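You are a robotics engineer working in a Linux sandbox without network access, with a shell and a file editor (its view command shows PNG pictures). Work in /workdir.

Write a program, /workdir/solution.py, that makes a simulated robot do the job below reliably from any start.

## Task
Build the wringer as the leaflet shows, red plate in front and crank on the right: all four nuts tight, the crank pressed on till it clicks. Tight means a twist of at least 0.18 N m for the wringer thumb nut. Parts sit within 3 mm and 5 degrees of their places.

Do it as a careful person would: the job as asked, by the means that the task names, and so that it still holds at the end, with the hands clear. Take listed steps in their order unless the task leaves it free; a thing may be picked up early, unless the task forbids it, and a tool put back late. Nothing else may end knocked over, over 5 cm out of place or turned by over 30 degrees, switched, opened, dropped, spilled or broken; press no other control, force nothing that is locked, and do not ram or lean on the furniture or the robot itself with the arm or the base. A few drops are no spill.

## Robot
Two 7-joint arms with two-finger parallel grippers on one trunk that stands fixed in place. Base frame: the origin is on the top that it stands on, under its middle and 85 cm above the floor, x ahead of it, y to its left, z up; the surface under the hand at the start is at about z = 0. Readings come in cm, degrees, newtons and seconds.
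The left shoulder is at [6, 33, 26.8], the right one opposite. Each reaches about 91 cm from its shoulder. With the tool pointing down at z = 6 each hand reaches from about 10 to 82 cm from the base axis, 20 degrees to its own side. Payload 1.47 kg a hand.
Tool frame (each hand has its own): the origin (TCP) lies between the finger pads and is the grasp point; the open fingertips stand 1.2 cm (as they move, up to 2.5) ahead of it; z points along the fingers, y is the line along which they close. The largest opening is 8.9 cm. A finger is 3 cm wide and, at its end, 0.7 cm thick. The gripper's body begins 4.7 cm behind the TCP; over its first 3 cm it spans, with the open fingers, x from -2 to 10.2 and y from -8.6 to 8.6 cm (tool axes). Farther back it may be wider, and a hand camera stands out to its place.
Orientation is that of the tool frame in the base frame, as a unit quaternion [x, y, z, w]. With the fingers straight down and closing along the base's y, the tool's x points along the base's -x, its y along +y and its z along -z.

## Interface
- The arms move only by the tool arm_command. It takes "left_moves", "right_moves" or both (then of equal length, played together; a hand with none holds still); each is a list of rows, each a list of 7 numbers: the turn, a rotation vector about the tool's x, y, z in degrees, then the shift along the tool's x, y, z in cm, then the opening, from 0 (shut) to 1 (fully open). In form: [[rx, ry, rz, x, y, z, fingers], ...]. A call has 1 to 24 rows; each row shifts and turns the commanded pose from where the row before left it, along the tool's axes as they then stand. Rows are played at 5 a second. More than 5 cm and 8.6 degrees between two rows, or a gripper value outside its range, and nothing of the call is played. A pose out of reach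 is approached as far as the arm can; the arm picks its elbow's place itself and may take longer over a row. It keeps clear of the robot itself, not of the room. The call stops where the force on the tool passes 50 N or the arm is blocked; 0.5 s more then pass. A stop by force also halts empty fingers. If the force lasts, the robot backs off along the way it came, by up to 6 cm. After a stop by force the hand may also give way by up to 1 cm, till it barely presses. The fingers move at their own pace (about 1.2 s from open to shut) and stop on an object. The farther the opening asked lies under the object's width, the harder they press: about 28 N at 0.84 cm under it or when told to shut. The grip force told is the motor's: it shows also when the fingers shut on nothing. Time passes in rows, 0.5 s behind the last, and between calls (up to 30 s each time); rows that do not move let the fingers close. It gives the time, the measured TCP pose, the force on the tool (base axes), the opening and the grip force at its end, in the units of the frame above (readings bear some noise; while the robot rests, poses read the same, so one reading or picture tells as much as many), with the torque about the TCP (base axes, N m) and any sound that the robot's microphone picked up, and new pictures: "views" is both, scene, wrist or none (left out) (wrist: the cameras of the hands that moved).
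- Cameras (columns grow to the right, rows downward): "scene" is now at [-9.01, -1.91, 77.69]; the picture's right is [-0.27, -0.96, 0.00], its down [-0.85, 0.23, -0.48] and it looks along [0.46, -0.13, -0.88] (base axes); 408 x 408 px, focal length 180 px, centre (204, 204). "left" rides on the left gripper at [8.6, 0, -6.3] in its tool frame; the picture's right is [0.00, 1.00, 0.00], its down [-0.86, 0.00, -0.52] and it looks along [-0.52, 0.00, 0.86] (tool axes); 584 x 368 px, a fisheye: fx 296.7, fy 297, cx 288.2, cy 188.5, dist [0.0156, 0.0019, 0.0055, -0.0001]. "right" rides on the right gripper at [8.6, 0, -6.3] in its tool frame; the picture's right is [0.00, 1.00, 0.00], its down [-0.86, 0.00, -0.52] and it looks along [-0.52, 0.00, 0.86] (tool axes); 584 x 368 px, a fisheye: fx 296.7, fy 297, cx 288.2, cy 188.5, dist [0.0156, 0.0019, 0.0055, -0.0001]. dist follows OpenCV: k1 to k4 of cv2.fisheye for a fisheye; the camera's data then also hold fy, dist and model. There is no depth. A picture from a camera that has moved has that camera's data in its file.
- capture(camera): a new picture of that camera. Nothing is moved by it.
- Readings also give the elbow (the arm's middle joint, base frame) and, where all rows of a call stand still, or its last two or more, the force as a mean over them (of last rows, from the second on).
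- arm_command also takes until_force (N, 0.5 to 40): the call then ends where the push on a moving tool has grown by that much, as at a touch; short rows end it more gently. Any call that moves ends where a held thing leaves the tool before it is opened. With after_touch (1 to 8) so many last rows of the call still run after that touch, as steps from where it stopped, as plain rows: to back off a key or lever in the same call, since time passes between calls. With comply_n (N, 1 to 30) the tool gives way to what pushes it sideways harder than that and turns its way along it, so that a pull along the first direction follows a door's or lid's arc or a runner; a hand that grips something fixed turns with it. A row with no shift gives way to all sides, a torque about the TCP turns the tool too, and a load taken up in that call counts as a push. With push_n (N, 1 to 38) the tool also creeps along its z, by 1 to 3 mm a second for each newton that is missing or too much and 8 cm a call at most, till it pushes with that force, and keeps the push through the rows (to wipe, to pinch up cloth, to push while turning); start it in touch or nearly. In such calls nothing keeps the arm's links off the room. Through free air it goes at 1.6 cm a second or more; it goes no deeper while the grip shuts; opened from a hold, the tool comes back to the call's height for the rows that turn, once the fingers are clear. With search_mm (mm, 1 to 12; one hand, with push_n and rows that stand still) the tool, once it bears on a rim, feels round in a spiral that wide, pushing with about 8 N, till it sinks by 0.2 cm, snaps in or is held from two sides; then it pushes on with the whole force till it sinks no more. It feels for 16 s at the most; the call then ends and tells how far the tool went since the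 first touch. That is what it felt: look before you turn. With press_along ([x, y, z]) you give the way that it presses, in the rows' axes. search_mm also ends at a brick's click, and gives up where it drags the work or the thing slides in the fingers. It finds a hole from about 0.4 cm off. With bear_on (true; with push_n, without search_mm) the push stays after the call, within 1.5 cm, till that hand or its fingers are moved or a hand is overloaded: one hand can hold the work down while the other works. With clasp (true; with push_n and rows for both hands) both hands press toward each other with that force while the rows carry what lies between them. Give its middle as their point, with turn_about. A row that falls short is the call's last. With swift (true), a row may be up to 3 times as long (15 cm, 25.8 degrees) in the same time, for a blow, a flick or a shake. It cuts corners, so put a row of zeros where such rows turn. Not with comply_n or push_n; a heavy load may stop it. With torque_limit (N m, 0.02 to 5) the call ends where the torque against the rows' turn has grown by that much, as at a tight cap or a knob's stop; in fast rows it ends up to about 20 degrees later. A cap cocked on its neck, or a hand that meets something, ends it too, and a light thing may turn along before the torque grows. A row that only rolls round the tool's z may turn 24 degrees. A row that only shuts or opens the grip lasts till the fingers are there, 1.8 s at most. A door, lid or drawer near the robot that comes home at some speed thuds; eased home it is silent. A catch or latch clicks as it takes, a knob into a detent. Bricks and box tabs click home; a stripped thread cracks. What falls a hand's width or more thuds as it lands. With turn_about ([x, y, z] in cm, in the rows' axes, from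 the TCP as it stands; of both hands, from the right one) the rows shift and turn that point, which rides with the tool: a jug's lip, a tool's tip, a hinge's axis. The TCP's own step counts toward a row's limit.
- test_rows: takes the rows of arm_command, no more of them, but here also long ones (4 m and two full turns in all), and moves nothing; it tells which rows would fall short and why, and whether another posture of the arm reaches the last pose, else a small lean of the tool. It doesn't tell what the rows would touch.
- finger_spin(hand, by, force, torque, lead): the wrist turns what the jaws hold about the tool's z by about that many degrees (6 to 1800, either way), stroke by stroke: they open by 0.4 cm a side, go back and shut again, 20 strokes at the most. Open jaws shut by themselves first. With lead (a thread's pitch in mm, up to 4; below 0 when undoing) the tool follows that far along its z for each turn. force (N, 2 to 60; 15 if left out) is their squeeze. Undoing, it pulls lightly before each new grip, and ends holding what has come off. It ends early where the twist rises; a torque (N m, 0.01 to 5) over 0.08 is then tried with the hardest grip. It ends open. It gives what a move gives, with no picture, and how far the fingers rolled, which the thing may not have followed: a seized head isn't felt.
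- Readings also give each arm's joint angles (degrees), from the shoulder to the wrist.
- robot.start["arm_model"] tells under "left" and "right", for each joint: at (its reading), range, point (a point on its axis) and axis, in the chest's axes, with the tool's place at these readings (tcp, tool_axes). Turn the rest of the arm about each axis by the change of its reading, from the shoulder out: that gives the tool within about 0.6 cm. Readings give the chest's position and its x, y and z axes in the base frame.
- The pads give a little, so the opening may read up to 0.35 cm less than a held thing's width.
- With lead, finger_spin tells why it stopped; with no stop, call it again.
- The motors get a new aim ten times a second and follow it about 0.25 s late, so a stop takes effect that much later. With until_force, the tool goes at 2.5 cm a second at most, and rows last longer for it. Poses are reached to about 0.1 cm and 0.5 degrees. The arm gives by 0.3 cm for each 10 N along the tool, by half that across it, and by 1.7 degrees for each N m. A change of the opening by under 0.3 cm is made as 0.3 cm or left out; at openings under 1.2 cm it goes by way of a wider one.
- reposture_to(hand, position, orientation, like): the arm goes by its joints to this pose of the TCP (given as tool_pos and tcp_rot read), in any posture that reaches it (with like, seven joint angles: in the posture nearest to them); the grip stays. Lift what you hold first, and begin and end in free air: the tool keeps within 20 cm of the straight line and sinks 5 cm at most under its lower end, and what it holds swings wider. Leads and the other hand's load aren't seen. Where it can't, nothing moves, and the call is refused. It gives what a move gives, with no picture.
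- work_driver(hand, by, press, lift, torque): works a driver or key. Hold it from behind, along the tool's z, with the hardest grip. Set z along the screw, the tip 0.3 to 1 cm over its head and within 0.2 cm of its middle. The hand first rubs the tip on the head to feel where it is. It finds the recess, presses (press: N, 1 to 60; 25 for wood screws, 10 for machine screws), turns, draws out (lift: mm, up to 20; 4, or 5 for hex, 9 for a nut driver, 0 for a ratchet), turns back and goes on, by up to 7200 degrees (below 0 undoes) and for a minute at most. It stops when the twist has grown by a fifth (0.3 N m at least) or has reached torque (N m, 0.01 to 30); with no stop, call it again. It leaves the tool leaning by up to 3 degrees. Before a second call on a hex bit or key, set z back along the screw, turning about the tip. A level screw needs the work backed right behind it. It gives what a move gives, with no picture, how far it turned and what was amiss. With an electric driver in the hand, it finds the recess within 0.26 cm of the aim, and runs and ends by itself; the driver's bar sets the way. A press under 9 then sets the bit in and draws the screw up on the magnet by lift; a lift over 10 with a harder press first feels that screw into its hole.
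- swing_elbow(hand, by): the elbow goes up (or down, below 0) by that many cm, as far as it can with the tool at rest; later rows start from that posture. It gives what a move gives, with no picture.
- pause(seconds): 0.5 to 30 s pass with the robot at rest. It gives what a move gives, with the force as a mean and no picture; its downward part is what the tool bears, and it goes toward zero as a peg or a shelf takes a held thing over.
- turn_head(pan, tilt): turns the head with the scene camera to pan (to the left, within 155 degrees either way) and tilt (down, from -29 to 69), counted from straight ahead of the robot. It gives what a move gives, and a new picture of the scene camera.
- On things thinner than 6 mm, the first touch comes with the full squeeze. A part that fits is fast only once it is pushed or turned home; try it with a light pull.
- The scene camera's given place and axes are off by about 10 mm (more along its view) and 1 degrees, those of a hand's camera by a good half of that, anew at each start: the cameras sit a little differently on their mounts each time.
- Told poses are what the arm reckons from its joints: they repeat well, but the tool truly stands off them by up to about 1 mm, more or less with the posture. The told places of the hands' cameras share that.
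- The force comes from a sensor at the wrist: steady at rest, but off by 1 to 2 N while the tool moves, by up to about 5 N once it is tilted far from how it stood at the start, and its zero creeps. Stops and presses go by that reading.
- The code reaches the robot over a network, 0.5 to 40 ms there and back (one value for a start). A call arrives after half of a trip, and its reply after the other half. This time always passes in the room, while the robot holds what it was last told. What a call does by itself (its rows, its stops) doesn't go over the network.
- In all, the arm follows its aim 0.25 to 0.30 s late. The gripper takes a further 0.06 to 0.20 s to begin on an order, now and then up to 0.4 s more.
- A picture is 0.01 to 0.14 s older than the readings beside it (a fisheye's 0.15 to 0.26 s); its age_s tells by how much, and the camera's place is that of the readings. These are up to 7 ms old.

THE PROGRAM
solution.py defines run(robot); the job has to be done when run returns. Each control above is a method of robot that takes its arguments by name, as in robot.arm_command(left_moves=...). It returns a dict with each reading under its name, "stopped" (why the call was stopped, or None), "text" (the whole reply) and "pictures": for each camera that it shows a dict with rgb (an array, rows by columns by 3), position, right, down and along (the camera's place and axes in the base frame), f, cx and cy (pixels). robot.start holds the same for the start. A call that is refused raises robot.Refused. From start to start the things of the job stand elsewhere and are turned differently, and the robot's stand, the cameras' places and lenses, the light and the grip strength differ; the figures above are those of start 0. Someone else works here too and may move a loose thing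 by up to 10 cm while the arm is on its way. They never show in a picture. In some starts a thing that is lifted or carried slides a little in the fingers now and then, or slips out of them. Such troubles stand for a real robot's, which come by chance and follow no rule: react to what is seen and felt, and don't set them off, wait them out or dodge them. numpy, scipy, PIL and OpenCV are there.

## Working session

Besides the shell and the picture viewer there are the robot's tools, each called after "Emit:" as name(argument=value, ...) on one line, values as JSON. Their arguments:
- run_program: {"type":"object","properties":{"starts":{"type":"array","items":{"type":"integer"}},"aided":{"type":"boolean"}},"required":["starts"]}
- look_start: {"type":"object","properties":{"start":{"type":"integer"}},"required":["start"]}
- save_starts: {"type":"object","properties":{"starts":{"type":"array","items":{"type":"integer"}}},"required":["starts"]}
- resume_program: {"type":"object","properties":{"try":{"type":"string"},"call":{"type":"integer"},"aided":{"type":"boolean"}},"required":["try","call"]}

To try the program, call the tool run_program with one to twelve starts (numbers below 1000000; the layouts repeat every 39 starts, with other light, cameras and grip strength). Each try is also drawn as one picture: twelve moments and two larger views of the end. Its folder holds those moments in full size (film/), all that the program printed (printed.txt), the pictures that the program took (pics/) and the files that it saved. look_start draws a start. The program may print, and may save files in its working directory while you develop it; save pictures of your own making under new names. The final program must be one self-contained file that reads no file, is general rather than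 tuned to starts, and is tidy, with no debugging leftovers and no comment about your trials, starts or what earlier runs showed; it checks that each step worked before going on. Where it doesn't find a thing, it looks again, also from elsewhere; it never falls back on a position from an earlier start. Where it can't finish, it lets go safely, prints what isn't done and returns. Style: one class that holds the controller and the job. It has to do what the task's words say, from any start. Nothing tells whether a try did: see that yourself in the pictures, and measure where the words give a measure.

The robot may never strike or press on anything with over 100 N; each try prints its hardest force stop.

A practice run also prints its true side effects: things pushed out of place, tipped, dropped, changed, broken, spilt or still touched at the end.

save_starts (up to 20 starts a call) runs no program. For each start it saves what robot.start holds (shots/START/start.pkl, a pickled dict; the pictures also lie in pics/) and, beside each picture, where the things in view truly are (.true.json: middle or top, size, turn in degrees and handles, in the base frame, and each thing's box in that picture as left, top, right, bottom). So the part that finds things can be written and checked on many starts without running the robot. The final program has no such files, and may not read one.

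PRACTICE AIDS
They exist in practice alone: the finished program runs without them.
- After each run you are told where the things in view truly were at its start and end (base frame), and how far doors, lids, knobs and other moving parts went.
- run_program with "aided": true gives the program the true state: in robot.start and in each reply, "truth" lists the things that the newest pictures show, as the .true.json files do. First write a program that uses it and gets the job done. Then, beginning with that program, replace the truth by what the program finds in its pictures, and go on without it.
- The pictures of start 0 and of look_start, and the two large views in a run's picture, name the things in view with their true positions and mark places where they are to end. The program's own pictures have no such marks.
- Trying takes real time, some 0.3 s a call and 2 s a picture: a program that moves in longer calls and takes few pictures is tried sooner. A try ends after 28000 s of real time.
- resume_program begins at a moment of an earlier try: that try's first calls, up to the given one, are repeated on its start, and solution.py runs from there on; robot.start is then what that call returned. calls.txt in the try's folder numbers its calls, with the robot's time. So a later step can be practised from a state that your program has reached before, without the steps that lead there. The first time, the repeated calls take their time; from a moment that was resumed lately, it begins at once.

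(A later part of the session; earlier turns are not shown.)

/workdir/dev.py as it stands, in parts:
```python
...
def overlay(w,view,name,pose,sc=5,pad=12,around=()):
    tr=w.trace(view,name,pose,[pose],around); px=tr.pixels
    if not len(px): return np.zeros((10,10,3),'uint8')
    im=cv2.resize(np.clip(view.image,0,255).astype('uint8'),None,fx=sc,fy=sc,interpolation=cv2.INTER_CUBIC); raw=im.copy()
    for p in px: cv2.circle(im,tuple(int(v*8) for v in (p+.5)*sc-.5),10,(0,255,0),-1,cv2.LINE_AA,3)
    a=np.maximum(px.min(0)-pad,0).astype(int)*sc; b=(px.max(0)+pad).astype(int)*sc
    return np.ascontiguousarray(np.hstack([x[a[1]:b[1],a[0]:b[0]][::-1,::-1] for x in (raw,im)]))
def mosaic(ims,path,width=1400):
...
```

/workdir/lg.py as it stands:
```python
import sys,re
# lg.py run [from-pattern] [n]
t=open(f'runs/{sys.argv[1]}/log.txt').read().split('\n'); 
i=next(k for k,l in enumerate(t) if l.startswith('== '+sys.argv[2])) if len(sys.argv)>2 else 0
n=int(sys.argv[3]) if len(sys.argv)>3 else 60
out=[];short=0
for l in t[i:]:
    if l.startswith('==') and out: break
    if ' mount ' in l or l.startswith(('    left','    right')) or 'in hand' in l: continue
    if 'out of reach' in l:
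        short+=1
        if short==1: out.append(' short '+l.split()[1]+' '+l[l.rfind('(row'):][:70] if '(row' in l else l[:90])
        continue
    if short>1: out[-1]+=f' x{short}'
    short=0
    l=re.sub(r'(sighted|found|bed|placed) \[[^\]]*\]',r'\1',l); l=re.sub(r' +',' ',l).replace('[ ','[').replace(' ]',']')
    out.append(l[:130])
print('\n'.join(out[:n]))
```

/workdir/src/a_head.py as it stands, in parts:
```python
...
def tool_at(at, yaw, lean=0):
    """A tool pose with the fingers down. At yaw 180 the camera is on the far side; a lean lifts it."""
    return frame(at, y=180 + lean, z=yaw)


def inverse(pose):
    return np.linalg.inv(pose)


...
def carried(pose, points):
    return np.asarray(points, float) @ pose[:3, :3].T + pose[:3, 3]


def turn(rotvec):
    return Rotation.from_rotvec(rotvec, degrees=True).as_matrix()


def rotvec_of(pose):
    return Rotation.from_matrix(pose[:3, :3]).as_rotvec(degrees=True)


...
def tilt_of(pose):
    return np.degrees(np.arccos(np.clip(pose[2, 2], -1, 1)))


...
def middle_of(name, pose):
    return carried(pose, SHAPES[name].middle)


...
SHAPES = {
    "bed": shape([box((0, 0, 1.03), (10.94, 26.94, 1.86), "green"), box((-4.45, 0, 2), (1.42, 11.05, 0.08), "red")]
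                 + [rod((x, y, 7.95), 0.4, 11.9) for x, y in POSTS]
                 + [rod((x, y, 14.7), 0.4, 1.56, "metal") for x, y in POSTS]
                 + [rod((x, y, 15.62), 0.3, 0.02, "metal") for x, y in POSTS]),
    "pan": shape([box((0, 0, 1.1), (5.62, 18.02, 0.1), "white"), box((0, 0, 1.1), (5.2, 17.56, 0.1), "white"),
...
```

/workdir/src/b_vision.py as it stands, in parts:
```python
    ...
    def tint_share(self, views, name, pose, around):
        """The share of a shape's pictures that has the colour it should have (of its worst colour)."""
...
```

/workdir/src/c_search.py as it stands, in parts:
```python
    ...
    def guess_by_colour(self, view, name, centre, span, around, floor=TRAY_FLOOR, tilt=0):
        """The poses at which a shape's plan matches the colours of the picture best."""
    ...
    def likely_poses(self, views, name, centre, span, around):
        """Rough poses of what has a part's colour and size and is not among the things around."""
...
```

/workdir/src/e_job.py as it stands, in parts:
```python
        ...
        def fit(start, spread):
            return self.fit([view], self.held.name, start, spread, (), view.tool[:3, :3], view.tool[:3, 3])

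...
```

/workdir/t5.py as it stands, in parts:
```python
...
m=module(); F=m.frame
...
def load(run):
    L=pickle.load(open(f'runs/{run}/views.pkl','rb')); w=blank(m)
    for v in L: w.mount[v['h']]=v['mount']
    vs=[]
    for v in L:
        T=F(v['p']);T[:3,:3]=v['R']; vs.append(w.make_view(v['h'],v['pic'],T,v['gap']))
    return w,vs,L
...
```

```bash
cd /workdir && python lg.py 020_start9 spring; python lg.py 020_start11 block;  python lg.py 020_start11 spring; python lg.py 020_start11 nut
```

```text
== spring -1 call 652 real 992
 [652|v83] grip right True 1.65 0 [31.49 -60.21 3.53] 135.0 179.99 1.0
 short 653 (row 1: joint 6 at its end (1 is at the shoulder); short by 2.0 cm and
 [658|v84] found e0.87 h0.75 t0.99 s1.00 [-0. -0.02 0.]
 [666|v84] gripped right 1.64 [-0.07 -0.07 -0.05] [0.2 -0.2 0.6]
 [text] 669 heard: thud
dropped spring 16 17 [29.44 -25.01 20.94] call 670
 [679|v88] sighted e0.23 h0.42 t0.00 s0.87 -48.12 [29.36 -25.02 11.69] 0.94
 [689|v91] sighted e0.70 h0.51 t0.97 s1.00 53.93 [30.35 -29.52 0.87] 87.88
 [689|v91] grip right False 1.58 70 [30.74 -30.42 2.86] 113.73 172.0 0.1
 [701|v91] gripped right 1.52 [-0.03 -0.08 -0.12] [-0.1 -0.3 0.7]
 [708|v91] set down 70 [-0.03 0.02 1.52] [0.11 -0.49 0.36] [-0.3 1.3 1.4]
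 [731|v97] sighted e0.61 h0.49 t0.94 s1.00 37.23 [45.44 -11.63 0.65] 87.95
 [731|v97] grip right False 1.58 70 [45.4 -10.62 2.81] 272.58 172.0 1.0
 [738|v97] gripped right 1.52 [-0.02 0.04 -0.06] [0. -0.2 0.7]
 [744|v97] set down 70 [-0.04 0.02 1.49] [-0.17 -0.15 0.06] [-0.5 1.1 1.7]
 [767|v103] sighted e0.75 h0.58 t0.94 s1.00 55.08 [45.44 -12.13 0.82] 76.94
 [767|v103] grip right False 1.58 68.94 [45.43 -13.11 2.81] 89.66 172.0 1.0
 [776|v103] gripped right 1.52 [0.03 0.11 -0.09] [-0.2 -0.1 0.5]
 [783|v103] set down 68.94 [0.03 0.03 1.64] [0.07 -0.24 0.13] [-0.7 1.5 2.3]
 [806|v109] sighted e0.75 h0.67 t0.96 s1.00 64.64 [45.56 -11.94 0.75] 77.74
 [806|v109] grip right False 1.59 69.74 [45.54 -10.94 2.81] 271.31 172.0 1.0
 [813|v109] gripped right 1.52 [-0.13 0.06 0.07] [-0.2 -0.3 0.3]
 [819|v109] set down 69.74 [-0.02 -0.02 1.53] [-0.02 -0.23 0.26] [-0.6 1.1 1.7]
 [842|v115] sighted e0.77 h0.63 t0.95 s1.00 71.0 [45.44 -11.87 0.77] 80.51
 [842|v115] grip right False 1.58 70 [45.42 -10.88 2.81] 270.62 172.0 1.0
 [853|v115] gripped right 1.52 [0.05 -0.04 0.01] [-0.2 -0.2 0.4]
 [859|v115] set down 70 [-0. -0.01 1.7] [-0.22 -0.07 0.12] [-0.6 1.3 1.7]
 [882|v121] sighted e0.75 h0.64 t0.95 s1.00 66.52 [45.59 -12.04 0.78] 76.77
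 [882|v121] grip right False 1.59 68.76 [45.46 -11.06 2.81] 277.57 172.0 1.0
 [893|v121] gripped right 1.52 [-0.01 -0.02 0.09] [-0.3 -0.2 0.2]
 [899|v121] set down 68.76 [-0.04 0.11 1.53] [-0.13 -0.31 0.28] [-0.5 1.2 1.1]
 [922|v127] sighted e0.98 h1.00 t0.92 s1.00 92.45 [45.11 -9.89 1.17] 0.0
 [922|v127] grip right True 1.65 0 [45.11 -9.89 3.15] 210.0 180.0 1.0
 [926|v128] found e0.82 h0.75 t0.95 s1.00 [0. -0.03 -0.02]
 [930|v128] gripped right 1.56 [-0.02 0.04 -0.06] [-0.2 0. 0.6]
RESULT spring -1 ok 7 637s
== block 1 call 69 real 358
 [69|v22] grip left True 7.6 0 [43.58 30.69 4.6] 179.84 179.94 1.0
 [75|v23] found e0.97 h1.00 t0.95 s1.00 [-0.05 -0.04 0.]
 [83|v23] gripped left 7.59 [0.04 0.11 -0.02] [0.2 0.7 0.2]
 [text] 86 heard: thud
dropped block 10 17 [36.55 14.89 19.83] call 87
 [107|v30] sighted e0.66 h0.45 t1.00 s1.00 107.06 [36.62 16.71 1.6] 98.38
 [107|v30] grip left False 7.55 -28 [36.61 17.06 2.64] 91.79 152.0 0.3
 [118|v30] gripped left 7.59 [-0.02 -0. 0.08] [0.8 0.3 1.3]
 short 120 (row 15: the arm is stretched; short by 0.6 cm and 0.0 degrees)
 [125|v30] set down -28 [-0.07 0.06 -0.1] [-0.17 0.3 -0.02] [-0.1 -0.2 -1.9]
 short 129 (row 1: the arm is stretched; short by 0.3 cm and 0.0 degrees)
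 [147|v36] sighted e0.83 h0.70 t1.00 s1.00 202.47 [46.01 -11.26 0.9] 91.43
 [147|v36] grip left False 7.55 70 [46.06 -12.12 2.] 93.69 172.0 1.0
 [155|v36] gripped left 7.59 [0.02 -0.04 0.03] [-0.6 -0.3 0.7]
 [161|v36] set down 70 [-0.05 -0.03 -0.09] [-0.2 0.01 0.02] [0.2 0.5 -2.1]
 [183|v42] sighted e0.97 h1.00 t1.00 s1.00 235.82 [46. -10.66 1.89] 0.0
 [183|v42] grip left True 7.6 0 [46. -10.66 4.13] 93.42 180.0 1.0
 [187|v43] found e0.97 h1.00 t0.94 s1.00 [-0.01 -0.03 0.07]
 [191|v43] gripped left 6.44 [-0.07 0.07 0.11] [0.2 0.2 0.6]
Trying again: the fingers missed the block
 [214|v50] sighted e0.94 h0.99 t1.00 s1.00 218.93 [44.68 -20.28 1.98] 0.0
 [214|v50] grip right True 7.6 0 [44.68 -20.28 4.21] 280.28 180.0 0.6
 [218|v51] found e0.89 h1.00 t1.00 s1.00 [-0.01 -0.07 -0.03]
 [227|v51] gripped right 7.64 [0. 0.01 -0.05] [0.2 -0.4 -0.1]
RESULT block 1 ok 4 346s
 [236|v52] set down 0 [0.07 -0.08 -0.01] [0.11 -0.04 0.01] [0.2 0. -2.1]
== spring -1 call 239 real 726
 [239|v52] grip right True 1.65 0 [31.1 -49.75 3.53] 135.0 179.99 1.0
 [243|v53] found e0.87 h0.88 t1.00 s1.00 [-0.13 -0.03 0.]
 [251|v53] gripped right 1.63 [-0. -0.09 -0.01] [-0.1 0.1 0.3]
 [text] 254 heard: thud
dropped spring 15 15 [35.59 -19.24 20.95] call 255
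 [264|v57] sighted e0.21 h0.39 t0.00 s0.86 -43.38 [35.67 -19.31 12.03] 0.82
 [274|v60] sighted e0.64 h0.50 t0.93 s1.00 39.39 [21.7 -21.31 0.59] 83.43
 [274|v60] grip right False 2.09 -8 [21.57 -20.3 2.81] 275.94 172.0 1.0
 [285|v60] gripped right 2.21 [-0.03 0.12 0.07] [0.2 0.2 0.3]
 [291|v60] set down -8 [0.06 0.02 -0.19] [-0.08 0.08 0.28] [0.1 0.5 0.3]
 [313|v66] sighted e0.58 h0.42 t0.91 s1.00 28.91 [45.33 0.85 0.66] 87.55
 [344|v75] sighted e0.53 h0.00 t0.47 s0.39 11.1 [31.42 33.51 1.31] 16.0
 [354|v78] sighted e0.76 h1.00 t0.36 s0.50 24.87 [31.65 28.31 1.47] 16.9
 [435|v102] sighted e0.61 h0.00 t0.30 s0.41 15.38 [31.09 -55.06 1.27] 12.64
 [445|v105] grip right False 1.58 -8 [45.32 1.86 2.81] 270.25 172.0 1.0
 [456|v105] gripped right 1.52 [0.03 0.04 -0.] [-0.1 0.9 0.4]
 [462|v105] set down -8 [-0. 0.03 -0.18] [-0.07 0.08 -0.24] [-0.2 0.9 0.7]
 [484|v111] sighted e0.58 h0.47 t0.90 s1.00 29.4 [45.37 0.9 0.8] 88.5
 [516|v120] sighted e0.85 h1.00 t0.20 s0.67 41.42 [31.29 28.16 1.48] 16.95
 [526|v123] sighted e0.67 h0.00 t0.35 s0.46 17.06 [31.5 28.34 1.37] 17.65
 [526|v123] sighted e0.45 h0.43 t0.51 s0.96 7.76 [31.37 33.82 3.06] 40.66
 [607|v147] sighted e0.53 h0.00 t0.12 s0.33 2.36 [31.03 -55.22 1.07] 21.5
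 [617|v150] grip right False 1.58 -8 [45.31 1.89 2.81] 273.44 172.0 1.0
 [628|v150] gripped right 1.52 [0.01 0.01 -0.07] [0.3 1.5 0.3]
 [636|v150] set down -8 [0.03 -0. -0.] [-0.07 -0.08 -0.24] [0.1 1.3 0.8]
 [658|v156] sighted e0.61 h0.41 t0.90 s1.00 33.39 [45.34 0.83 0.63] 81.85
 [658|v156] grip right False 1.58 -8 [45.21 1.84 2.81] 277.38 172.0 1.0
 [669|v156] gripped right 1.56 [-0.01 0.01 -0.] [0.2 1.2 0.3]
 [676|v156] set down -8 [-0.03 0.08 -0.3] [-0.23 -0.25 -0.23] [0.7 1.2 0.6]
 [698|v162] sighted e0.60 h0.48 t0.87 s1.00 25.33 [45.22 1. 0.57] 83.93
 [698|v162] grip right False 1.58 -8 [45.12 2.02 2.81] 275.44 172.0 1.0
 [705|v162] gripped right 1.52 [-0.04 0.1 0.03] [0.1 1.3 0.7]
 [711|v162] set down -8 [-0.03 -0.01 -0.32] [-0.03 -0.08 0.24] [0.3 0.6 0.6]
 [733|v168] sighted e0.59 h0.40 t0.91 s1.00 29.59 [45.26 0.74 0.71] 88.15
 [765|v177] sighted e0.63 h0.00 t0.25 s0.41 14.0 [31.44 33.5 1.35] 18.85
 [775|v180] sighted e0.81 h1.00 t0.13 s0.66 36.88 [31.29 28.01 1.47] 14.48
 [856|v204] sighted e0.73 h1.00 t0.25 s0.52 20.06 [31.14 -55.17 1.46] 15.92
 [866|v207] grip right False 1.58 -8 [45.18 1.74 2.81] 274.68 172.0 1.0
 [875|v207] gripped right 1.52 [0.01 -0. 0.03] [0.6 1.6 0.8]
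 [881|v207] set down -8 [0.05 0.09 -0.12] [-0.03 0.08 0.41] [0.7 1.6 0.8]
 [903|v213] sighted e0.56 h0.50 t0.89 s1.00 18.08 [45.35 1.02 0.67] 85.2
 [935|v222] sighted e0.73 h1.00 t0.42 s0.56 29.25 [31.56 28.26 1.49] 13.8
 [945|v225] sighted e0.63 h0.00 t0.33 s0.44 13.27 [31.48 28.32 1.36] 18.27
 [945|v225] sighted e0.47 h0.40 t0.52 s0.98 9.36 [31.42 33.8 3.11] 39.86
 [1026|v249] sighted e0.53 h0.00 t0.20 s0.48 2.78 [31.1 -55.38 1.13] 24.48
 [1036|v252] grip right False 1.58 -8 [45.22 2.02 2.81] 277.06 172.0 1.0
 [1047|v252] gripped right 1.56 [-0.02 -0.02 -0.03] [0.3 2.1 0.6]
 [1053|v252] set down -8 [0.08 0.01 -0.18] [-0.06 0.08 -0.08] [0.5 1.7 0.5]
 [1075|v258] sighted e0.63 h0.50 t0.90 s1.00 31.58 [45.39 0.71 0.72] 83.79
 [1075|v258] grip right False 1.58 -8 [45.33 1.71 2.81] 273.29 172.0 1.0
 [1086|v258] gripped right 1.56 [0.05 0.03 0.01] [0.5 2.1 0.5]
RESULT spring -1 gave up 8 1836s
 [1094|v258] set down -8 [0.05 0.01 -0.19] [-0.05 -0.24 -0.08] [0.8 2. 1.]
== nut 1 call 1097 real 2586
 [1097|v258] grip left True 2.6 0 [25.01 27.72 3.51] 105.0 180.0 1.0
 [1104|v259] found e0.95 h1.00 t0.99 s1.00 [0.02 0.03 -0.]
 [1112|v259] gripped left 2.6 [-0.07 0.03 0.01] [0.7 0.5 0.7]
 [text] 1115 heard: thud
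dropped nut 15 22 [27.79 11.08 21.] call 1116
 [1145|v269] sighted e0.84 h1.00 t0.98 s0.95 107.49 [27.61 33.36 0.86] 178.7
 [1145|v269] grip left False 2.61 70 [28.65 33.37 3.21] 180.48 172.0 0.6
 [1153|v269] gripped left 1.56 [-0.03 -0. 0.59] [1.1 0.4 0.8]
Trying again: the fingers missed the nut
 [1175|v276] sighted e0.86 h1.00 t0.98 s0.93 108.29 [27.48 33.4 0.82] 178.59
 [1175|v276] grip left False 2.6 70 [28.38 33.91 3.17] 209.61 172.0 0.1
 [1185|v276] gripped left 1.56 [0.03 0.08 0.71] [1. 0.8 1.]
Trying again: the fingers missed the nut
 [1208|v283] sighted e0.84 h1.00 t0.97 s0.92 103.19 [27.45 33.43 0.83] 177.83
 [1208|v283] grip left False 2.61 70 [28.34 32.91 3.16] 149.25 172.0 0.1
 [1220|v283] gripped left 2.69 [0.03 0.03 0.24] [0.9 0.8 1.1]
 [stop] 1225 stopped in row 10 (left hand): the arm was blocked (forearm on something outside)
 [stop] 1226 stopped in row 12 (left hand): the arm was blocked (forearm on something outside)
 [1226|v283] set down 70 [0.37 -0.62 2.83] [0.03 1.8 2.02] [0.8 1. 0.2]
 short 1230 (row 17: joint 1 at its end (1 is at the shoulder); short by 0.2 cm an x35
 [1271|v289] sighted e0.87 h1.00 t1.00 s1.00 128.8 [46.73 -13.94 0.44] 178.21
 [1271|v289] grip left False 2.6 70 [47.25 -14.83 2.8] 120.15 172.0 1.0
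 short 1272 (row 1: joint 1 at its end (1 is at the shoulder); short by 1.3 cm and x29
Trying again: the fingers did not get down to the nut
 short 1303 (row 1: joint 1 at its end (1 is at the shoulder); short by 1.5 cm and x35
 [1345|v296] sighted e0.95 h1.00 t1.00 s1.00 136.81 [46.74 -13.95 0.59] 179.47
 [1345|v296] grip left False 2.6 70 [46.75 -14.99 2.96] 90.24 172.0 1.0
 short 1346 (row 1: joint 1 at its end (1 is at the shoulder); short by 1.5 cm and x28
Trying again: the fingers did not get down to the nut
 short 1377 (row 1: joint 1 at its end (1 is at the shoulder); short by 1.8 cm and x36
 [1420|v303] sighted e0.93 h1.00 t1.00 s1.00 143.65 [46.74 -13.97 0.62] 178.42
 [1420|v303] grip left False 2.6 70 [46.22 -14.86 2.96] 59.24 172.0 1.0
 short 1421 (row 1: joint 1 at its end (1 is at the shoulder); short by 1.4 cm and x28
Trying again: the fingers did not get down to the nut
 short 1452 (row 1: joint 1 at its end (1 is at the shoulder); short by 1.7 cm and x36
 [1494|v310] sighted e0.86 h1.00 t1.00 s1.00 124.08 [46.73 -14.02 0.63] 177.95
 [1494|v310] grip left False 2.6 70 [47.25 -13.12 2.97] 240.0 172.0 1.0
 short 1495 (row 1: joint 1 at its end (1 is at the shoulder); short by 1.6 cm and x11
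 [1514|v310] gripped left 2.69 [0.03 0.08 0.08] [1.1 0. 1.6]
 short 1516 (row 2: joint 1 at its end (1 is at the shoulder); short by 1.0 cm and
 [stop] 1517 stopped in row 1 (left hand): the held thing left the tool
Trying again: the nut slipped out of the fingers
RESULT nut 1 gave up 8 620s
 short 1520 (row 1: joint 1 at its end (1 is at the shoulder); short by 1.0 cm and
```

```bash
cd /workdir && python - <<'E'
import pickle,numpy as np,glob
np.set_printoptions(precision=1,suppress=True,linewidth=200)
s=pickle.load(open(sorted(glob.glob('shots/*/start.pkl'))[0],'rb'))
for h in ('left','right'):
    am=s['arm_model'][h]
    print(h, am if not isinstance(am,dict) else {k:v for k,v in am.items()})
from scipy.spatial.transform import Rotation as R
for run,idx in (('020_start9',range(28,40)),('020_start11',list(range(30,37))+list(range(282,291))),('020_start1',list(range(29,34))+list(range(166,172))+[245,246]),('020_start5',range(45,54))):
    L=pickle.load(open(f'runs/{run}/views.pkl','rb')); print(run)
    for i in idx: print(' ',i,L[i]['h'][0],L[i]['p'],np.array(L[i]['j']))
E
```

```text
left {'at': [40.41, -8.49, 0.52, 113.27, 0.12, 75.09, -139.26], 'range': [[-175.0, 175.0], [-116.0, 118.0], [-175.0, 175.0], [-3.0, 181.0], [-175.0, 175.0], [-95.0, 178.0], [-175.0, 175.0]], 'point': [[6.0, 33.0, 0.0], [6.0, 33.0, 0.0], [2.71, 35.8, 28.98], [6.63, 32.4, 29.76], [33.14, 9.41, 28.51], [33.14, 9.41, 28.51], [38.9, 4.42, 18.83]], 'axis': [[0.0, 0.0, -1.0], [0.6483, 0.7614, 0.0], [0.1124, -0.0957, -0.989], [0.6551, 0.7555, 0.0014], [-0.7307, 0.6332, 0.2551], [0.6548, 0.7558, -0.0006], [-0.0013, 0.0019, 1.0]], 'slides': [False, False, False, False, False, False, False], 'tcp': [38.92, 4.39, 3.85], 'tool_axes': [[-1.0, 0.0029, -0.0013], [0.0029, 1.0, -0.0019], [0.0013, -0.0019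, -1.0]]}
right {'at': [-76.64, -15.19, -2.14, 119.21, -0.54, 76.19, 101.37], 'range': [[-175.0, 175.0], [-116.0, 118.0], [-175.0, 175.0], [-3.0, 181.0], [-175.0, 175.0], [-95.0, 178.0], [-175.0, 175.0]], 'point': [[6.0, -33.0, 0.0], [6.0, -33.0, 0.0], [4.23, -25.53, 28.28], [5.2, -30.5, 29.65], [12.09, -64.93, 28.87], [12.09, -64.93, 28.87], [13.59, -72.34, 19.14]], 'axis': [[0.0, 0.0, 1.0], [0.973, 0.231, 0.0], [-0.0605, 0.255, 0.965], [0.9806, 0.1958, 0.0098], [0.1923, -0.951, -0.2424], [0.9802, 0.198, 0.0006], [-0.0002, 0.0038, -1.0]], 'slides': [False, False, False, False, False, False, False], 'tcp': [13.59, -72.28, 4.16], 'tool_axes': [[-1.0, -0.0009, 0.0002], [-0.0009, 1.0, 0.0038], [-0.0002, 0.0038, -1.0]]}
020_start9
  28 l [46.8 16.4 20.1] [  24.4   -2.7   -4.4  124.3    5.3   60.2 -112.1]
  29 l [49.9 17.3 20.1] [ 18.3  -2.6   1.4 125.8   0.   51.7  -0.2]
  30 l [48.  20.1 20.1] [ 12.1  -2.7   7.  124.3  -4.9  60.3 111.8]
  31 l [ 45.  -17.1  23.9] [  29.2   67.1   25.2   25.6 -153.6  -74.8  101.1]
  32 l [ 46.  -17.8  23.5] [  46.    60.5   -4.6   23.5 -159.   -72.5  142.6]
  33 l [ 45.8 -16.5  23.1] [ 67.6  70.  -92.5  32.3 -97.5 -85.2 175.9]
  34 l [ 44.9 -16.1  23. ] [ 62.1  70.1 -91.3  28.2 -89.4 -89.9 153.7]
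  35 l [ 44.7 -15.8  23. ] [ 63.3  70.1 -91.5  30.2 -90.2 -90.3 153.2]
  36 l [ 44.5 -15.   22.5] [ 64.9  71.4 -95.7  28.7 -92.9 -91.3 175.4]
  37 l [ 44.2 -14.4  19.2] [ 62.3  73.9 -92.8  27.1 -91.5 -92.5 160. ]
  38 l [ 43.1 -13.3  10. ] [ 59.6  82.5 -90.8  23.5 -89.7 -92.1 136.7]
  39 l [ 42.8 -13.1  12.3] [ 61.   80.4 -90.2  26.7 -90.5 -94.2 123.5]
020_start11
  30 l [36.8 19.3 20.2] [ -4.6 -26.5  29.  143.6   8.7  61.5 100.4]
  31 l [ 44.1 -11.8  20.1] [  64.3   27.   -21.    86.6   14.8   70.7 -117.9]
  32 l [ 47.3 -12.4  20.2] [ 77.5  30.3 -38.3  88.3  20.8  63.3 -12.7]
  33 l [46.9 -9.3 20.2] [ 89.7  39.6 -58.9  85.2  29.   75.2  91. ]
  34 l [ 44.1 -11.8  20.2] [  66.    27.3  -23.2   86.6   15.9   70.8 -118.4]
  35 l [ 47.4 -12.6  20.1] [ 78.7  31.3 -40.1  87.8  22.3  63.8 -13.1]
  36 l [46.9 -9.2 20.1] [ 91.2  40.6 -61.3  85.7  31.   75.4  89.5]
  282 l [29.5 33.5 20.1] [ 28.4 -60.9 -25.2 163.1 -24.5  71.8  22.7]
  283 l [26.7 35.4 20.1] [ -3.1 -55.    1.4 162.5  -3.8  74.3 109.5]
  284 l [ 45.6 -11.6  21.8] [175.5 -63.4 -90.6  80.5 -55.   89.6 -74.3]
  285 l [ 47.8 -12.5  20.6] [175.4 -60.8 -93.5  84.9 -62.4  83.2  13.7]
  286 l [ 48.4 -10.5  21. ] [175.1 -63.3 -89.2  85.2 -69.3  90.9  82.4]
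  287 l [ 47.2 -12.4  21.2] [175.1 -65.8 -87.9  83.5 -65.1  88.1  -8.3]
  288 l [ 47.6 -12.6  21.7] [175.5 -60.1 -93.2  83.4 -60.   83.8   0.7]
  289 l [ 48.6 -11.7  21.9] [175.3 -59.1 -92.9  84.5 -64.2  85.3  51.8]
  290 l [ 51.3 -10.   12.9] [175.2 -72.4 -93.6  81.8 -71.2  86.5  35.6]
020_start1
  29 r [ 25.9 -25.4  20.2] [  6.9 -63.7  11.9 166.4  11.8  72.  -11. ]
  30 r [ 22.7 -24.7  20.1] [ 40.  -64.6 -15.7 165.2  -9.3  79.2 -95.5]
  31 r [ 18.6 -25.4   5. ] [  89.2 -115.6  -82.2  181.3  -82.8  123.9  -12.7]
  32 r [ 18.6 -25.3  16.4] [104.6 -98.3 -41.8 168.  -44.3 115.5  -6.8]
  33 r [ 23.9 -28.8  20.1] [  4.1 -64.1  12.2 165.4   6.2  79.2  98.8]
  166 l [32.2 11.3 20.2] [ 21.6 -29.1  16.8 148.9  10.4  54.5  -8.7]
  167 l [31.3 14.5 20.2] [ -6.4 -37.6  40.9 146.8  20.3  65.7  89.5]
  168 l [ 42.8 -15.4  20.1] [  49.7   29.9    1.9   80.4    3.7   71.6 -110.7]
  169 l [ 46.  -16.2  20.1] [ 64.4  30.7 -18.   82.2  10.1  63.5  -6. ]
  170 l [ 45.8 -12.9  20.1] [ 77.   34.3 -36.5  80.6  15.5  72.4  99.7]
  171 l [ 42.8 -15.4  20.1] [  51.9   30.1   -1.3   80.1    5.6   72.  -111.9]
  245 l [23.6 33.3 20.2] [-23.9 -70.6  22.6 165.5  16.2  84.   86.9]
  246 l [ 44.2 -17.8  20. ] [ 13.8  57.4  72.1  67.7 -48.5  87.4 -86.4]
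020_start5
  45 r [46.8 -7.9 20.1] [ 13.2   0.   18.4 122.9  -0.2  52.1   0.3]
  46 r [43.6 -7.7 20.1] [  16.5   -0.3   15.2  121.7    5.9   60.3 -112.6]
  47 r [ 45.6 -10.7  20.1] [-25.6  -0.1  57.1 121.3  -5.3  60.3 112.5]
  48 r [47.  -7.7 20. ] [-16.3   0.8  48.1 122.3  -0.6  52.4   0.4]
  49 r [43.6 -7.5 20.1] [  -8.5    0.2   40.6  121.     5.3   60.8 -112.1]
  50 r [ 44.6 -13.4  20.2] [-56.8 -27.5  78.1 124.8  24.4  64.3  88.6]
  51 r [ 46.1 -10.4  20.1] [-29.6  -6.7  57.5 126.7   7.8  52.2  -5.7]
  52 r [ 42.8 -10.1  20.2] [ -13.2   -5.2   42.1  125.4    8.9   60.6 -115.2]
  53 r [ 45.4 -10.8  20.2] [-65.7 -43.2  81.9 119.3  39.9  73.   77.7]
```

```bash
cd /workdir && ls runs/020_start5/film runs/020_start5/pics | head -30; sed -n 205,222p runs/020_start5/calls.txt; python -c "
from PIL import Image
im=Image.open('runs/020_start5/film.png'); print(im.size)"
```

```text
runs/020_start5/film:
00_0s.png
01_27s.png
02_68s.png
03_92s.png
04_136s.png
05_202s.png
06_279s.png
07_350s.png
08_488s.png
09_604s.png
10_792s.png
11_848s.png

runs/020_start5/pics:
000_left.json
000_left.png
000_right.json
000_right.png
000_scene.json
000_scene.png
007_left.json
007_left.png
011_left.json
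011_left.png
015_left.json
015_left.png
019_left.json
019_left.png
023_left.json
205 490.7 s arm_command
206 493.2 s arm_command
207 493.9 s arm_command
208 494.7 s arm_command
209 497.4 s arm_command
210 498.5 s arm_command
211 499.9 s arm_command
212 505.2 s arm_command
213 508.8 s arm_command
214 514.1 s arm_command
215 516.6 s arm_command
216 519.2 s arm_command
217 520.1 s arm_command
218 522.4 s arm_command
219 523.6 s arm_command
220 525.3 s arm_command
221 527.0 s arm_command
222 533.3 s arm_command
(1280, 1000)
```

```bash
cd /workdir && cat > t19.py <<'E'
# t19.py run view...  overlay of logged fits on the last three views
from t5 import *
w,vs,L=load(sys.argv[1]); ims=[]
for i in map(int,sys.argv[2:]):
    for what,name,pose,_ in L[i].get('fits',[]):
        if what in('sighted','found'):
            for k in ((i-2,i-1,i) if what=='sighted' else (i,)): ims.append(overlay(w,vs[k],name,pose,4,14))
mosaic(ims,'v/a.png',1400)
E
python t19.py 020_start1 179 209 109 38 78
```

```text
(no output)
```

View /workdir/v/a.png

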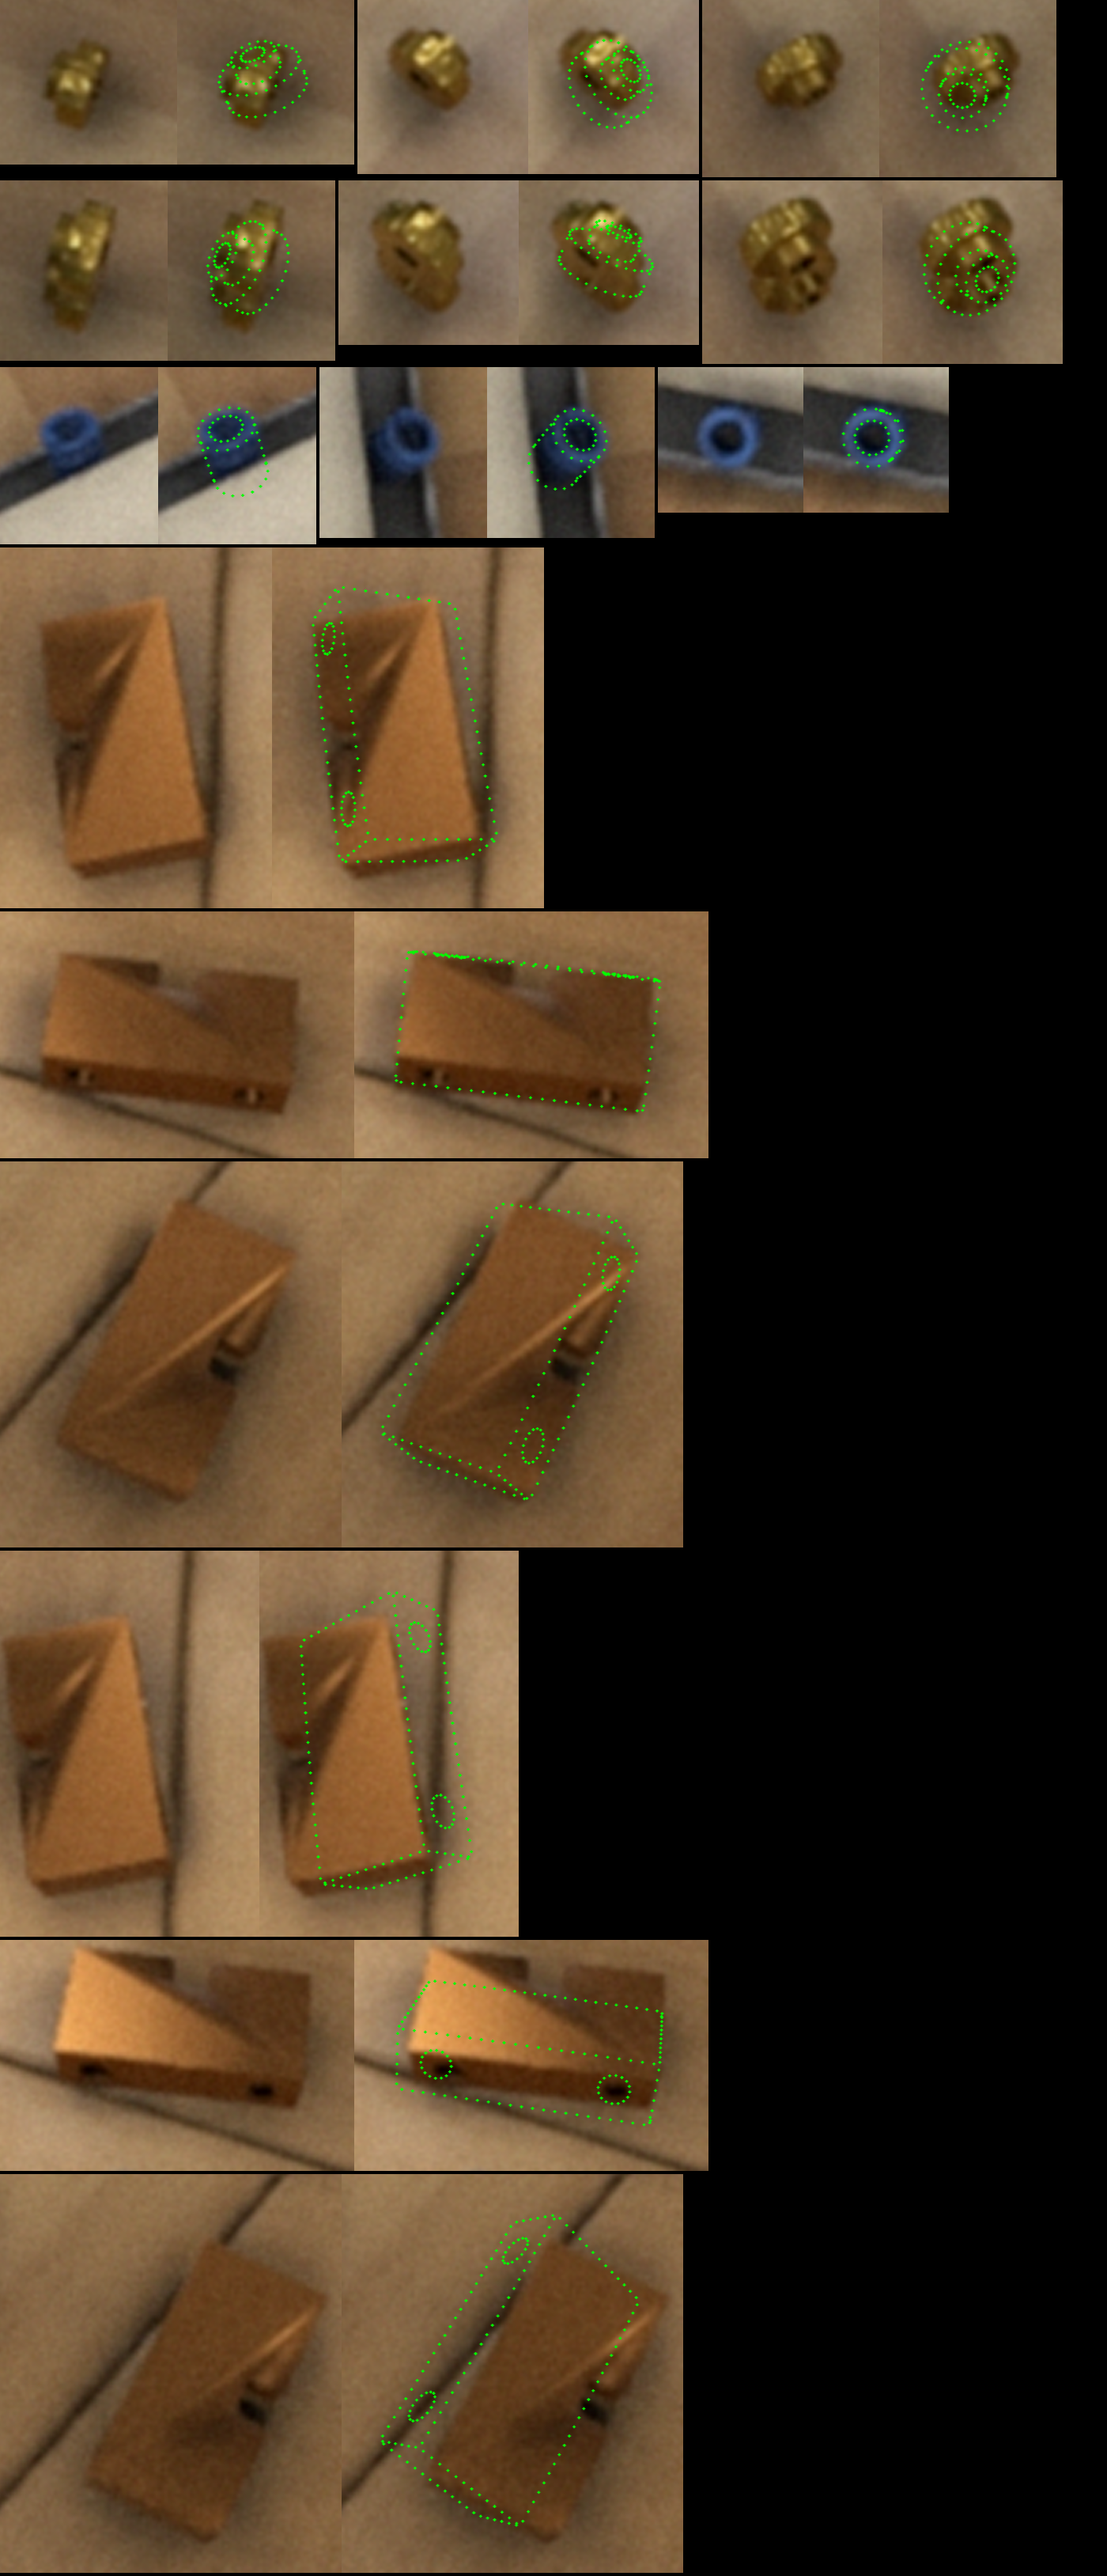

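```bash
cd /workdir && cat > t20.py <<'E'
from t5 import *
w,vs,L=load('020_start1'); st=pickle.load(open('runs/020_start1/state_0.pkl','rb')); around=[st['bed']]
for name,i,c in (('nut',179,(46.3,-16.3,1)),('block',38,(18.4,-26.6,1)),('block',78,(18.4,-26.6,1))):
    views=vs[i-2:i+1]; part=m.SHAPES[name]
    R=w.likely_poses(views,name,np.array(c),3,around)
    print(name,[(m.middle_of(name,p).round(1),round(m.tilt_of(p)),round(np.degrees(np.arctan2(p[1,0],p[0,0])))) for p in R])
    for v in views:
        for floor,tilt in ((0.2,0),(0.2,-90),(2,0),(2,-90)):
            if name=='nut' and tilt: continue
            print('   ',floor,tilt,[(m.middle_of(name,p).round(1),round(np.degrees(np.arctan2(p[1,0],p[0,0]))),round(float(w.tint_share(views,name,p,around)),2)) for p in w.guess_by_colour(v,name,np.array(c),3,around,floor,tilt)])
    if name=='nut':
        out=[]
        for yaw in range(0,360,15):
            for mid in (m.middle_of(name,R[0]),):
                s=F(mid,x=90,z=yaw)@F(-part.middle); f=w.fit(views,name,s,[.3,.3,.5,8,8,8],around,pivot=mid); f=w.fit(views,name,f.pose,[.3,.3,.5,8,8,8],around,pivot=mid)
                out.append((round(f.evidence,1),round(f.edges,2),round(float(f.tint),2),yaw,m.middle_of(name,f.pose).round(2),round(m.tilt_of(f.pose)),f.pose))
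        out.sort(key=lambda o:-o[0])
        for o in out[:5]: print(o[:-1])
        mosaic([overlay(w,v,name,o[-1],4,14) for o in out[:3] for v in views],'v/a.png')
E
python t20.py
```

```text
nut [(array([ 46.7, -15.9,   1. ]), 0, 0)]
    0.2 0 [(array([ 46. , -16.3,   1.2]), 0, 0.71)]
    2 0 [(array([ 45.4, -16.6,   3. ]), 0, 0.45)]
    0.2 0 [(array([ 45.7, -16.3,   1.2]), 0, 0.73)]
    2 0 [(array([ 46.3, -16.9,   3. ]), 0, 0.41)]
    0.2 0 [(array([ 46. , -16.6,   1.2]), 0, 0.62)]
    2 0 [(array([ 46.3, -16. ,   3. ]), 0, 0.5)]
(np.float32(85.1), np.float64(0.77), 0.98, 15, array([ 45.92, -16.4 ,   1.28]), 90)
(np.float32(27.8), np.float64(0.62), 0.81, 165, array([ 45.96, -15.83,   0.94]), 106)
(np.float32(14.9), np.float64(0.56), 0.75, 285, array([ 46.18, -16.47,   0.98]), 96)
(np.float32(14.7), np.float64(0.53), 0.83, 315, array([ 46.13, -16.42,   1.5 ]), 110)
(np.float32(10.9), np.float64(0.54), 0.72, 270, array([ 46.17, -16.51,   0.94]), 92)
block [(array([ 19.3, -26.3,   2.2]), 0, -75)]
    0.2 0 [(array([ 19.6, -26.9,   2.2]), -75, 0.99), (array([ 17.8, -27.2,   2.2]), -75, 0.91)]
    0.2 -90 [(array([ 18.4, -26.6,   1.2]), -75, 1.0)]
    2 0 [(array([ 19.6, -27.5,   4. ]), -75, 0.85)]
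    2 -90 [(array([ 18.7, -27.2,   3. ]), -75, 0.92)]
    0.2 0 [(array([ 20.2, -26.3,   2.2]), -75, 0.78), (array([ 17.8, -26.9,   2.2]), -75, 0.95)]
    0.2 -90 [(array([ 19. , -26.6,   1.2]), -75, 1.0)]
    2 0 [(array([ 20.2, -26.3,   4. ]), 80, 0.71)]
    2 -90 [(array([ 19.9, -26.3,   3. ]), -75, 0.81)]
    0.2 0 [(array([ 19.3, -26.3,   2.2]), -75, 1.0), (array([ 17.8, -26.6,   2.2]), -80, 0.96)]
    0.2 -90 [(array([ 18.4, -26.6,   1.2]), -75, 1.0)]
    2 0 [(array([ 18.4, -26. ,   4. ]), 90, 0.8)]
    2 -90 [(array([ 18.4, -26.3,   3. ]), -75, 0.92)]
block [(array([ 19.3, -26.3,   2.2]), 0, -75)]
    0.2 0 [(array([ 19.3, -26.6,   2.2]), -75, 1.0), (array([ 17.8, -27.2,   2.2]), -75, 0.91)]
    0.2 -90 [(array([ 18.4, -26.6,   1.2]), -75, 1.0)]
    2 0 [(array([ 19.6, -27.5,   4. ]), -75, 0.84)]
    2 -90 [(array([ 18.7, -27.2,   3. ]), -75, 0.92)]
    0.2 0 [(array([ 20.2, -26.3,   2.2]), -75, 0.76), (array([ 17.8, -26.9,   2.2]), -75, 0.95)]
    0.2 -90 [(array([ 19. , -26.6,   1.2]), -80, 0.99)]
    2 0 [(array([ 20.2, -26.3,   4. ]), 80, 0.71)]
    2 -90 [(array([ 19.6, -26.3,   3. ]), 105, 0.84)]
    0.2 0 [(array([ 19.3, -26.3,   2.2]), -75, 1.0), (array([ 17.8, -26.6,   2.2]), -80, 0.96)]
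    0.2 -90 [(array([ 18.4, -26.6,   1.2]), -75, 1.0)]
    2 0 [(array([ 18.1, -26. ,   4. ]), 90, 0.76)]
    2 -90 [(array([ 18.4, -26.3,   3. ]), -75, 0.92)]
```

```bash
cd /workdir && cat > ik.py <<'E'
from t5 import *
from scipy.optimize import least_squares
from scipy.spatial.transform import Rotation as R
S=pickle.load(open(sorted(glob.glob('shots/*/start.pkl'))[0],'rb'))
def fk(h,q):
    a=S['arm_model'][h]; T=np.eye(4); pts=[]
    for p,ax,at,v in zip(a['point'],a['axis'],a['at'],q):
        p=np.array(p)+[0,0,26.8]; pts.append(m.carried(T,p)); J=np.eye(4); J[:3,:3]=m.turn(np.array(ax)*(v-at)); J[:3,3]=p-J[:3,:3]@p; T=T@J
    t=np.eye(4); t[:3,:3]=np.array(a['tool_axes']).T; t[:3,3]=np.array(a['tcp'])+[0,0,26.8]
    return T@t,np.array(pts)
def ik(h,goal,q0,fix=None):
    lo,hi=np.array(S['arm_model'][h]['range']).T
    def f(q):
        T,_=fk(h,q); e=m.inverse(goal)@T
        return np.r_[e[:3,3],m.rotvec_of(e)/3,(q-q0)*1e-3,[(q[fix[0]]-fix[1])*.3] if fix else []]
    r=least_squares(f,np.clip(q0,lo+1,hi-1),bounds=(lo,hi)); return r.x,np.abs(r.fun[:6]).max()
if __name__=='__main__':
    np.set_printoptions(precision=0,suppress=True)
    rng=np.random.default_rng(0)
    for h,side in (('left',1),('right',-1)):
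      for by in (-8,-19):
        goal=m.tool_at((45.5,by+side*6,2.3),180-90*side,70); print(h,by)
        sols=[]
        for k in range(60):
            q,e=ik(h,goal,rng.uniform(-1,1,7)*[100,60,60,0,170,0,170]+[0,0,0,100,0,70,0])
            if e<.05:
                T,P=fk(h,q); sols.append((P[3,2],q,P))
        sols.sort(key=lambda s:-s[0]); shown=[]
        for z,q,P in sols:
            if all(np.abs(q-o).max()>22 for o in shown) and z>30: shown.append(q); print('  ',q,'elbow',P[3],'wrist',P[4],'flange',P[6])
E
python ik.py
```

```text
left -8
   [  23.   36.   -2.  126.  104.   65. -161.] elbow [26. 25. 47.] wrist [43. 19. 17.] flange [45. 12.  7.]
   [   0.   38.   22.  125.   97.   53. -163.] elbow [28. 31. 47.] wrist [43. 19. 18.] flange [45. 12.  7.]
   [  46.   39.  -26.  127.  111.   78. -157.] elbow [23. 19. 46.] wrist [43. 19. 17.] flange [45. 12.  7.]
   [  68.   51.  -49.  128.  122.   94. -150.] elbow [19. 11. 43.] wrist [42. 19. 17.] flange [45. 12.  7.]
   [ 14.  62.  -1. 108. -80. -69.  11.] elbow [33. 26. 36.] wrist [47. 24.  4.] flange [45. 12.  7.]
   [ -7.  65.  21. 108. -94. -51.  10.] elbow [35. 35. 35.] wrist [47. 24.  4.] flange [45. 12.  7.]
left -19
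   [  36.   41.   -2.  115.  115.   59. -156.] elbow [25. 19. 45.] wrist [42.  8. 17.] flange [45.  1.  7.]
   [  14.   44.   22.  113.  107.   46. -161.] elbow [29. 25. 44.] wrist [43.  8. 18.] flange [45.  1.  7.]
   [  58.   45.  -25.  116.  123.   71. -150.] elbow [21. 14. 44.] wrist [42.  8. 17.] flange [45.  1.  7.]
   [ 25.  65.   1.  97. -71. -63.  17.] elbow [32. 21. 34.] wrist [48. 13.  4.] flange [45.  1.  7.]
   [ -89.  -72.  118.  120.  148.   97. -129.] elbow [10.  4. 34.] wrist [40.  9. 15.] flange [45.  1.  7.]
   [  4.  69.  25.  99. -85. -45.  11.] elbow [35. 29. 33.] wrist [47. 13.  4.] flange [45.  1.  7.]
right -8
   [  -3.   33.    1.  131.   82.   71. -163.] elbow [ 26. -34.  48.] wrist [ 43. -35.  18.] flange [ 45. -28.   7.]
   [  25.   38.  -29.  131.   91.   87. -164.] elbow [ 27. -26.  47.] wrist [ 43. -35.  18.] flange [ 45. -28.   7.]
   [ -36.   39.   34.  132.   69.   53. -159.] elbow [ 25. -44.  47.] wrist [ 43. -35.  17.] flange [ 45. -28.   7.]
   [ 123.  -53. -126.  134.   50.   37. -148.] elbow [ 23. -52.  42.] wrist [ 41. -35.  17.] flange [ 45. -28.   7.]
   [-125.  -61.  120.  132.  109.  116. -160.] elbow [ 25. -14.  39.] wrist [ 43. -35.  17.] flange [ 45. -28.   7.]
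   [  -5.   61.   -4.  110. -100.  -75.    9.] elbow [ 34. -36.  36.] wrist [ 47. -40.   4.] flange [ 45. -28.   7.]
   [ -28.   65.   20.  108. -118.  -57.   17.] elbow [ 32. -45.  35.] wrist [ 48. -40.   4.] flange [ 45. -28.   7.]
   [ 111.  -70. -118.  137.   18.   26. -126.] elbow [ 20. -58.  34.] wrist [ 39. -36.  15.] flange [ 45. -28.   7.]
   [ -71.   74.   62.  138.    9.   25. -119.] elbow [ 20. -59.  33.] wrist [ 39. -36.  14.] flange [ 45. -28.   7.]
right -19
   [ -19.   35.    0.  126.   66.   77. -162.] elbow [ 26. -40.  48.] wrist [ 43. -46.  18.] flange [ 45. -39.   7.]
   [ -44.   39.   26.  128.   55.   64. -156.] elbow [ 23. -47.  47.] wrist [ 42. -46.  17.] flange [ 45. -39.   7.]
   [   4.   38.  -24.  126.   75.   89. -166.] elbow [ 28. -34.  47.] wrist [ 44. -46.  18.] flange [ 45. -39.   7.]
   [  25.   49.  -46.  125.   84.  105. -168.] elbow [ 30. -26.  43.] wrist [ 44. -46.  18.] flange [ 45. -39.   7.]
   [ -67.   50.   48.  130.   37.   51. -144.] elbow [ 19. -54.  43.] wrist [ 41. -46.  17.] flange [ 45. -39.   7.]
   [  99.  -66. -121.  132.   11.   43. -125.] elbow [ 15. -60.  36.] wrist [ 39. -47.  15.] flange [ 45. -39.   7.]
   [ -41.   68.   21.   98. -135.  -64.   26.] elbow [ 29. -50.  33.] wrist [ 49. -51.   4.] flange [ 45. -39.   7.]
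   [ -87.   75.   62.  132.   -4.   43. -114.] elbow [ 12. -62.  32.] wrist [ 39. -47.  14.] flange [ 45. -39.   7.]
```

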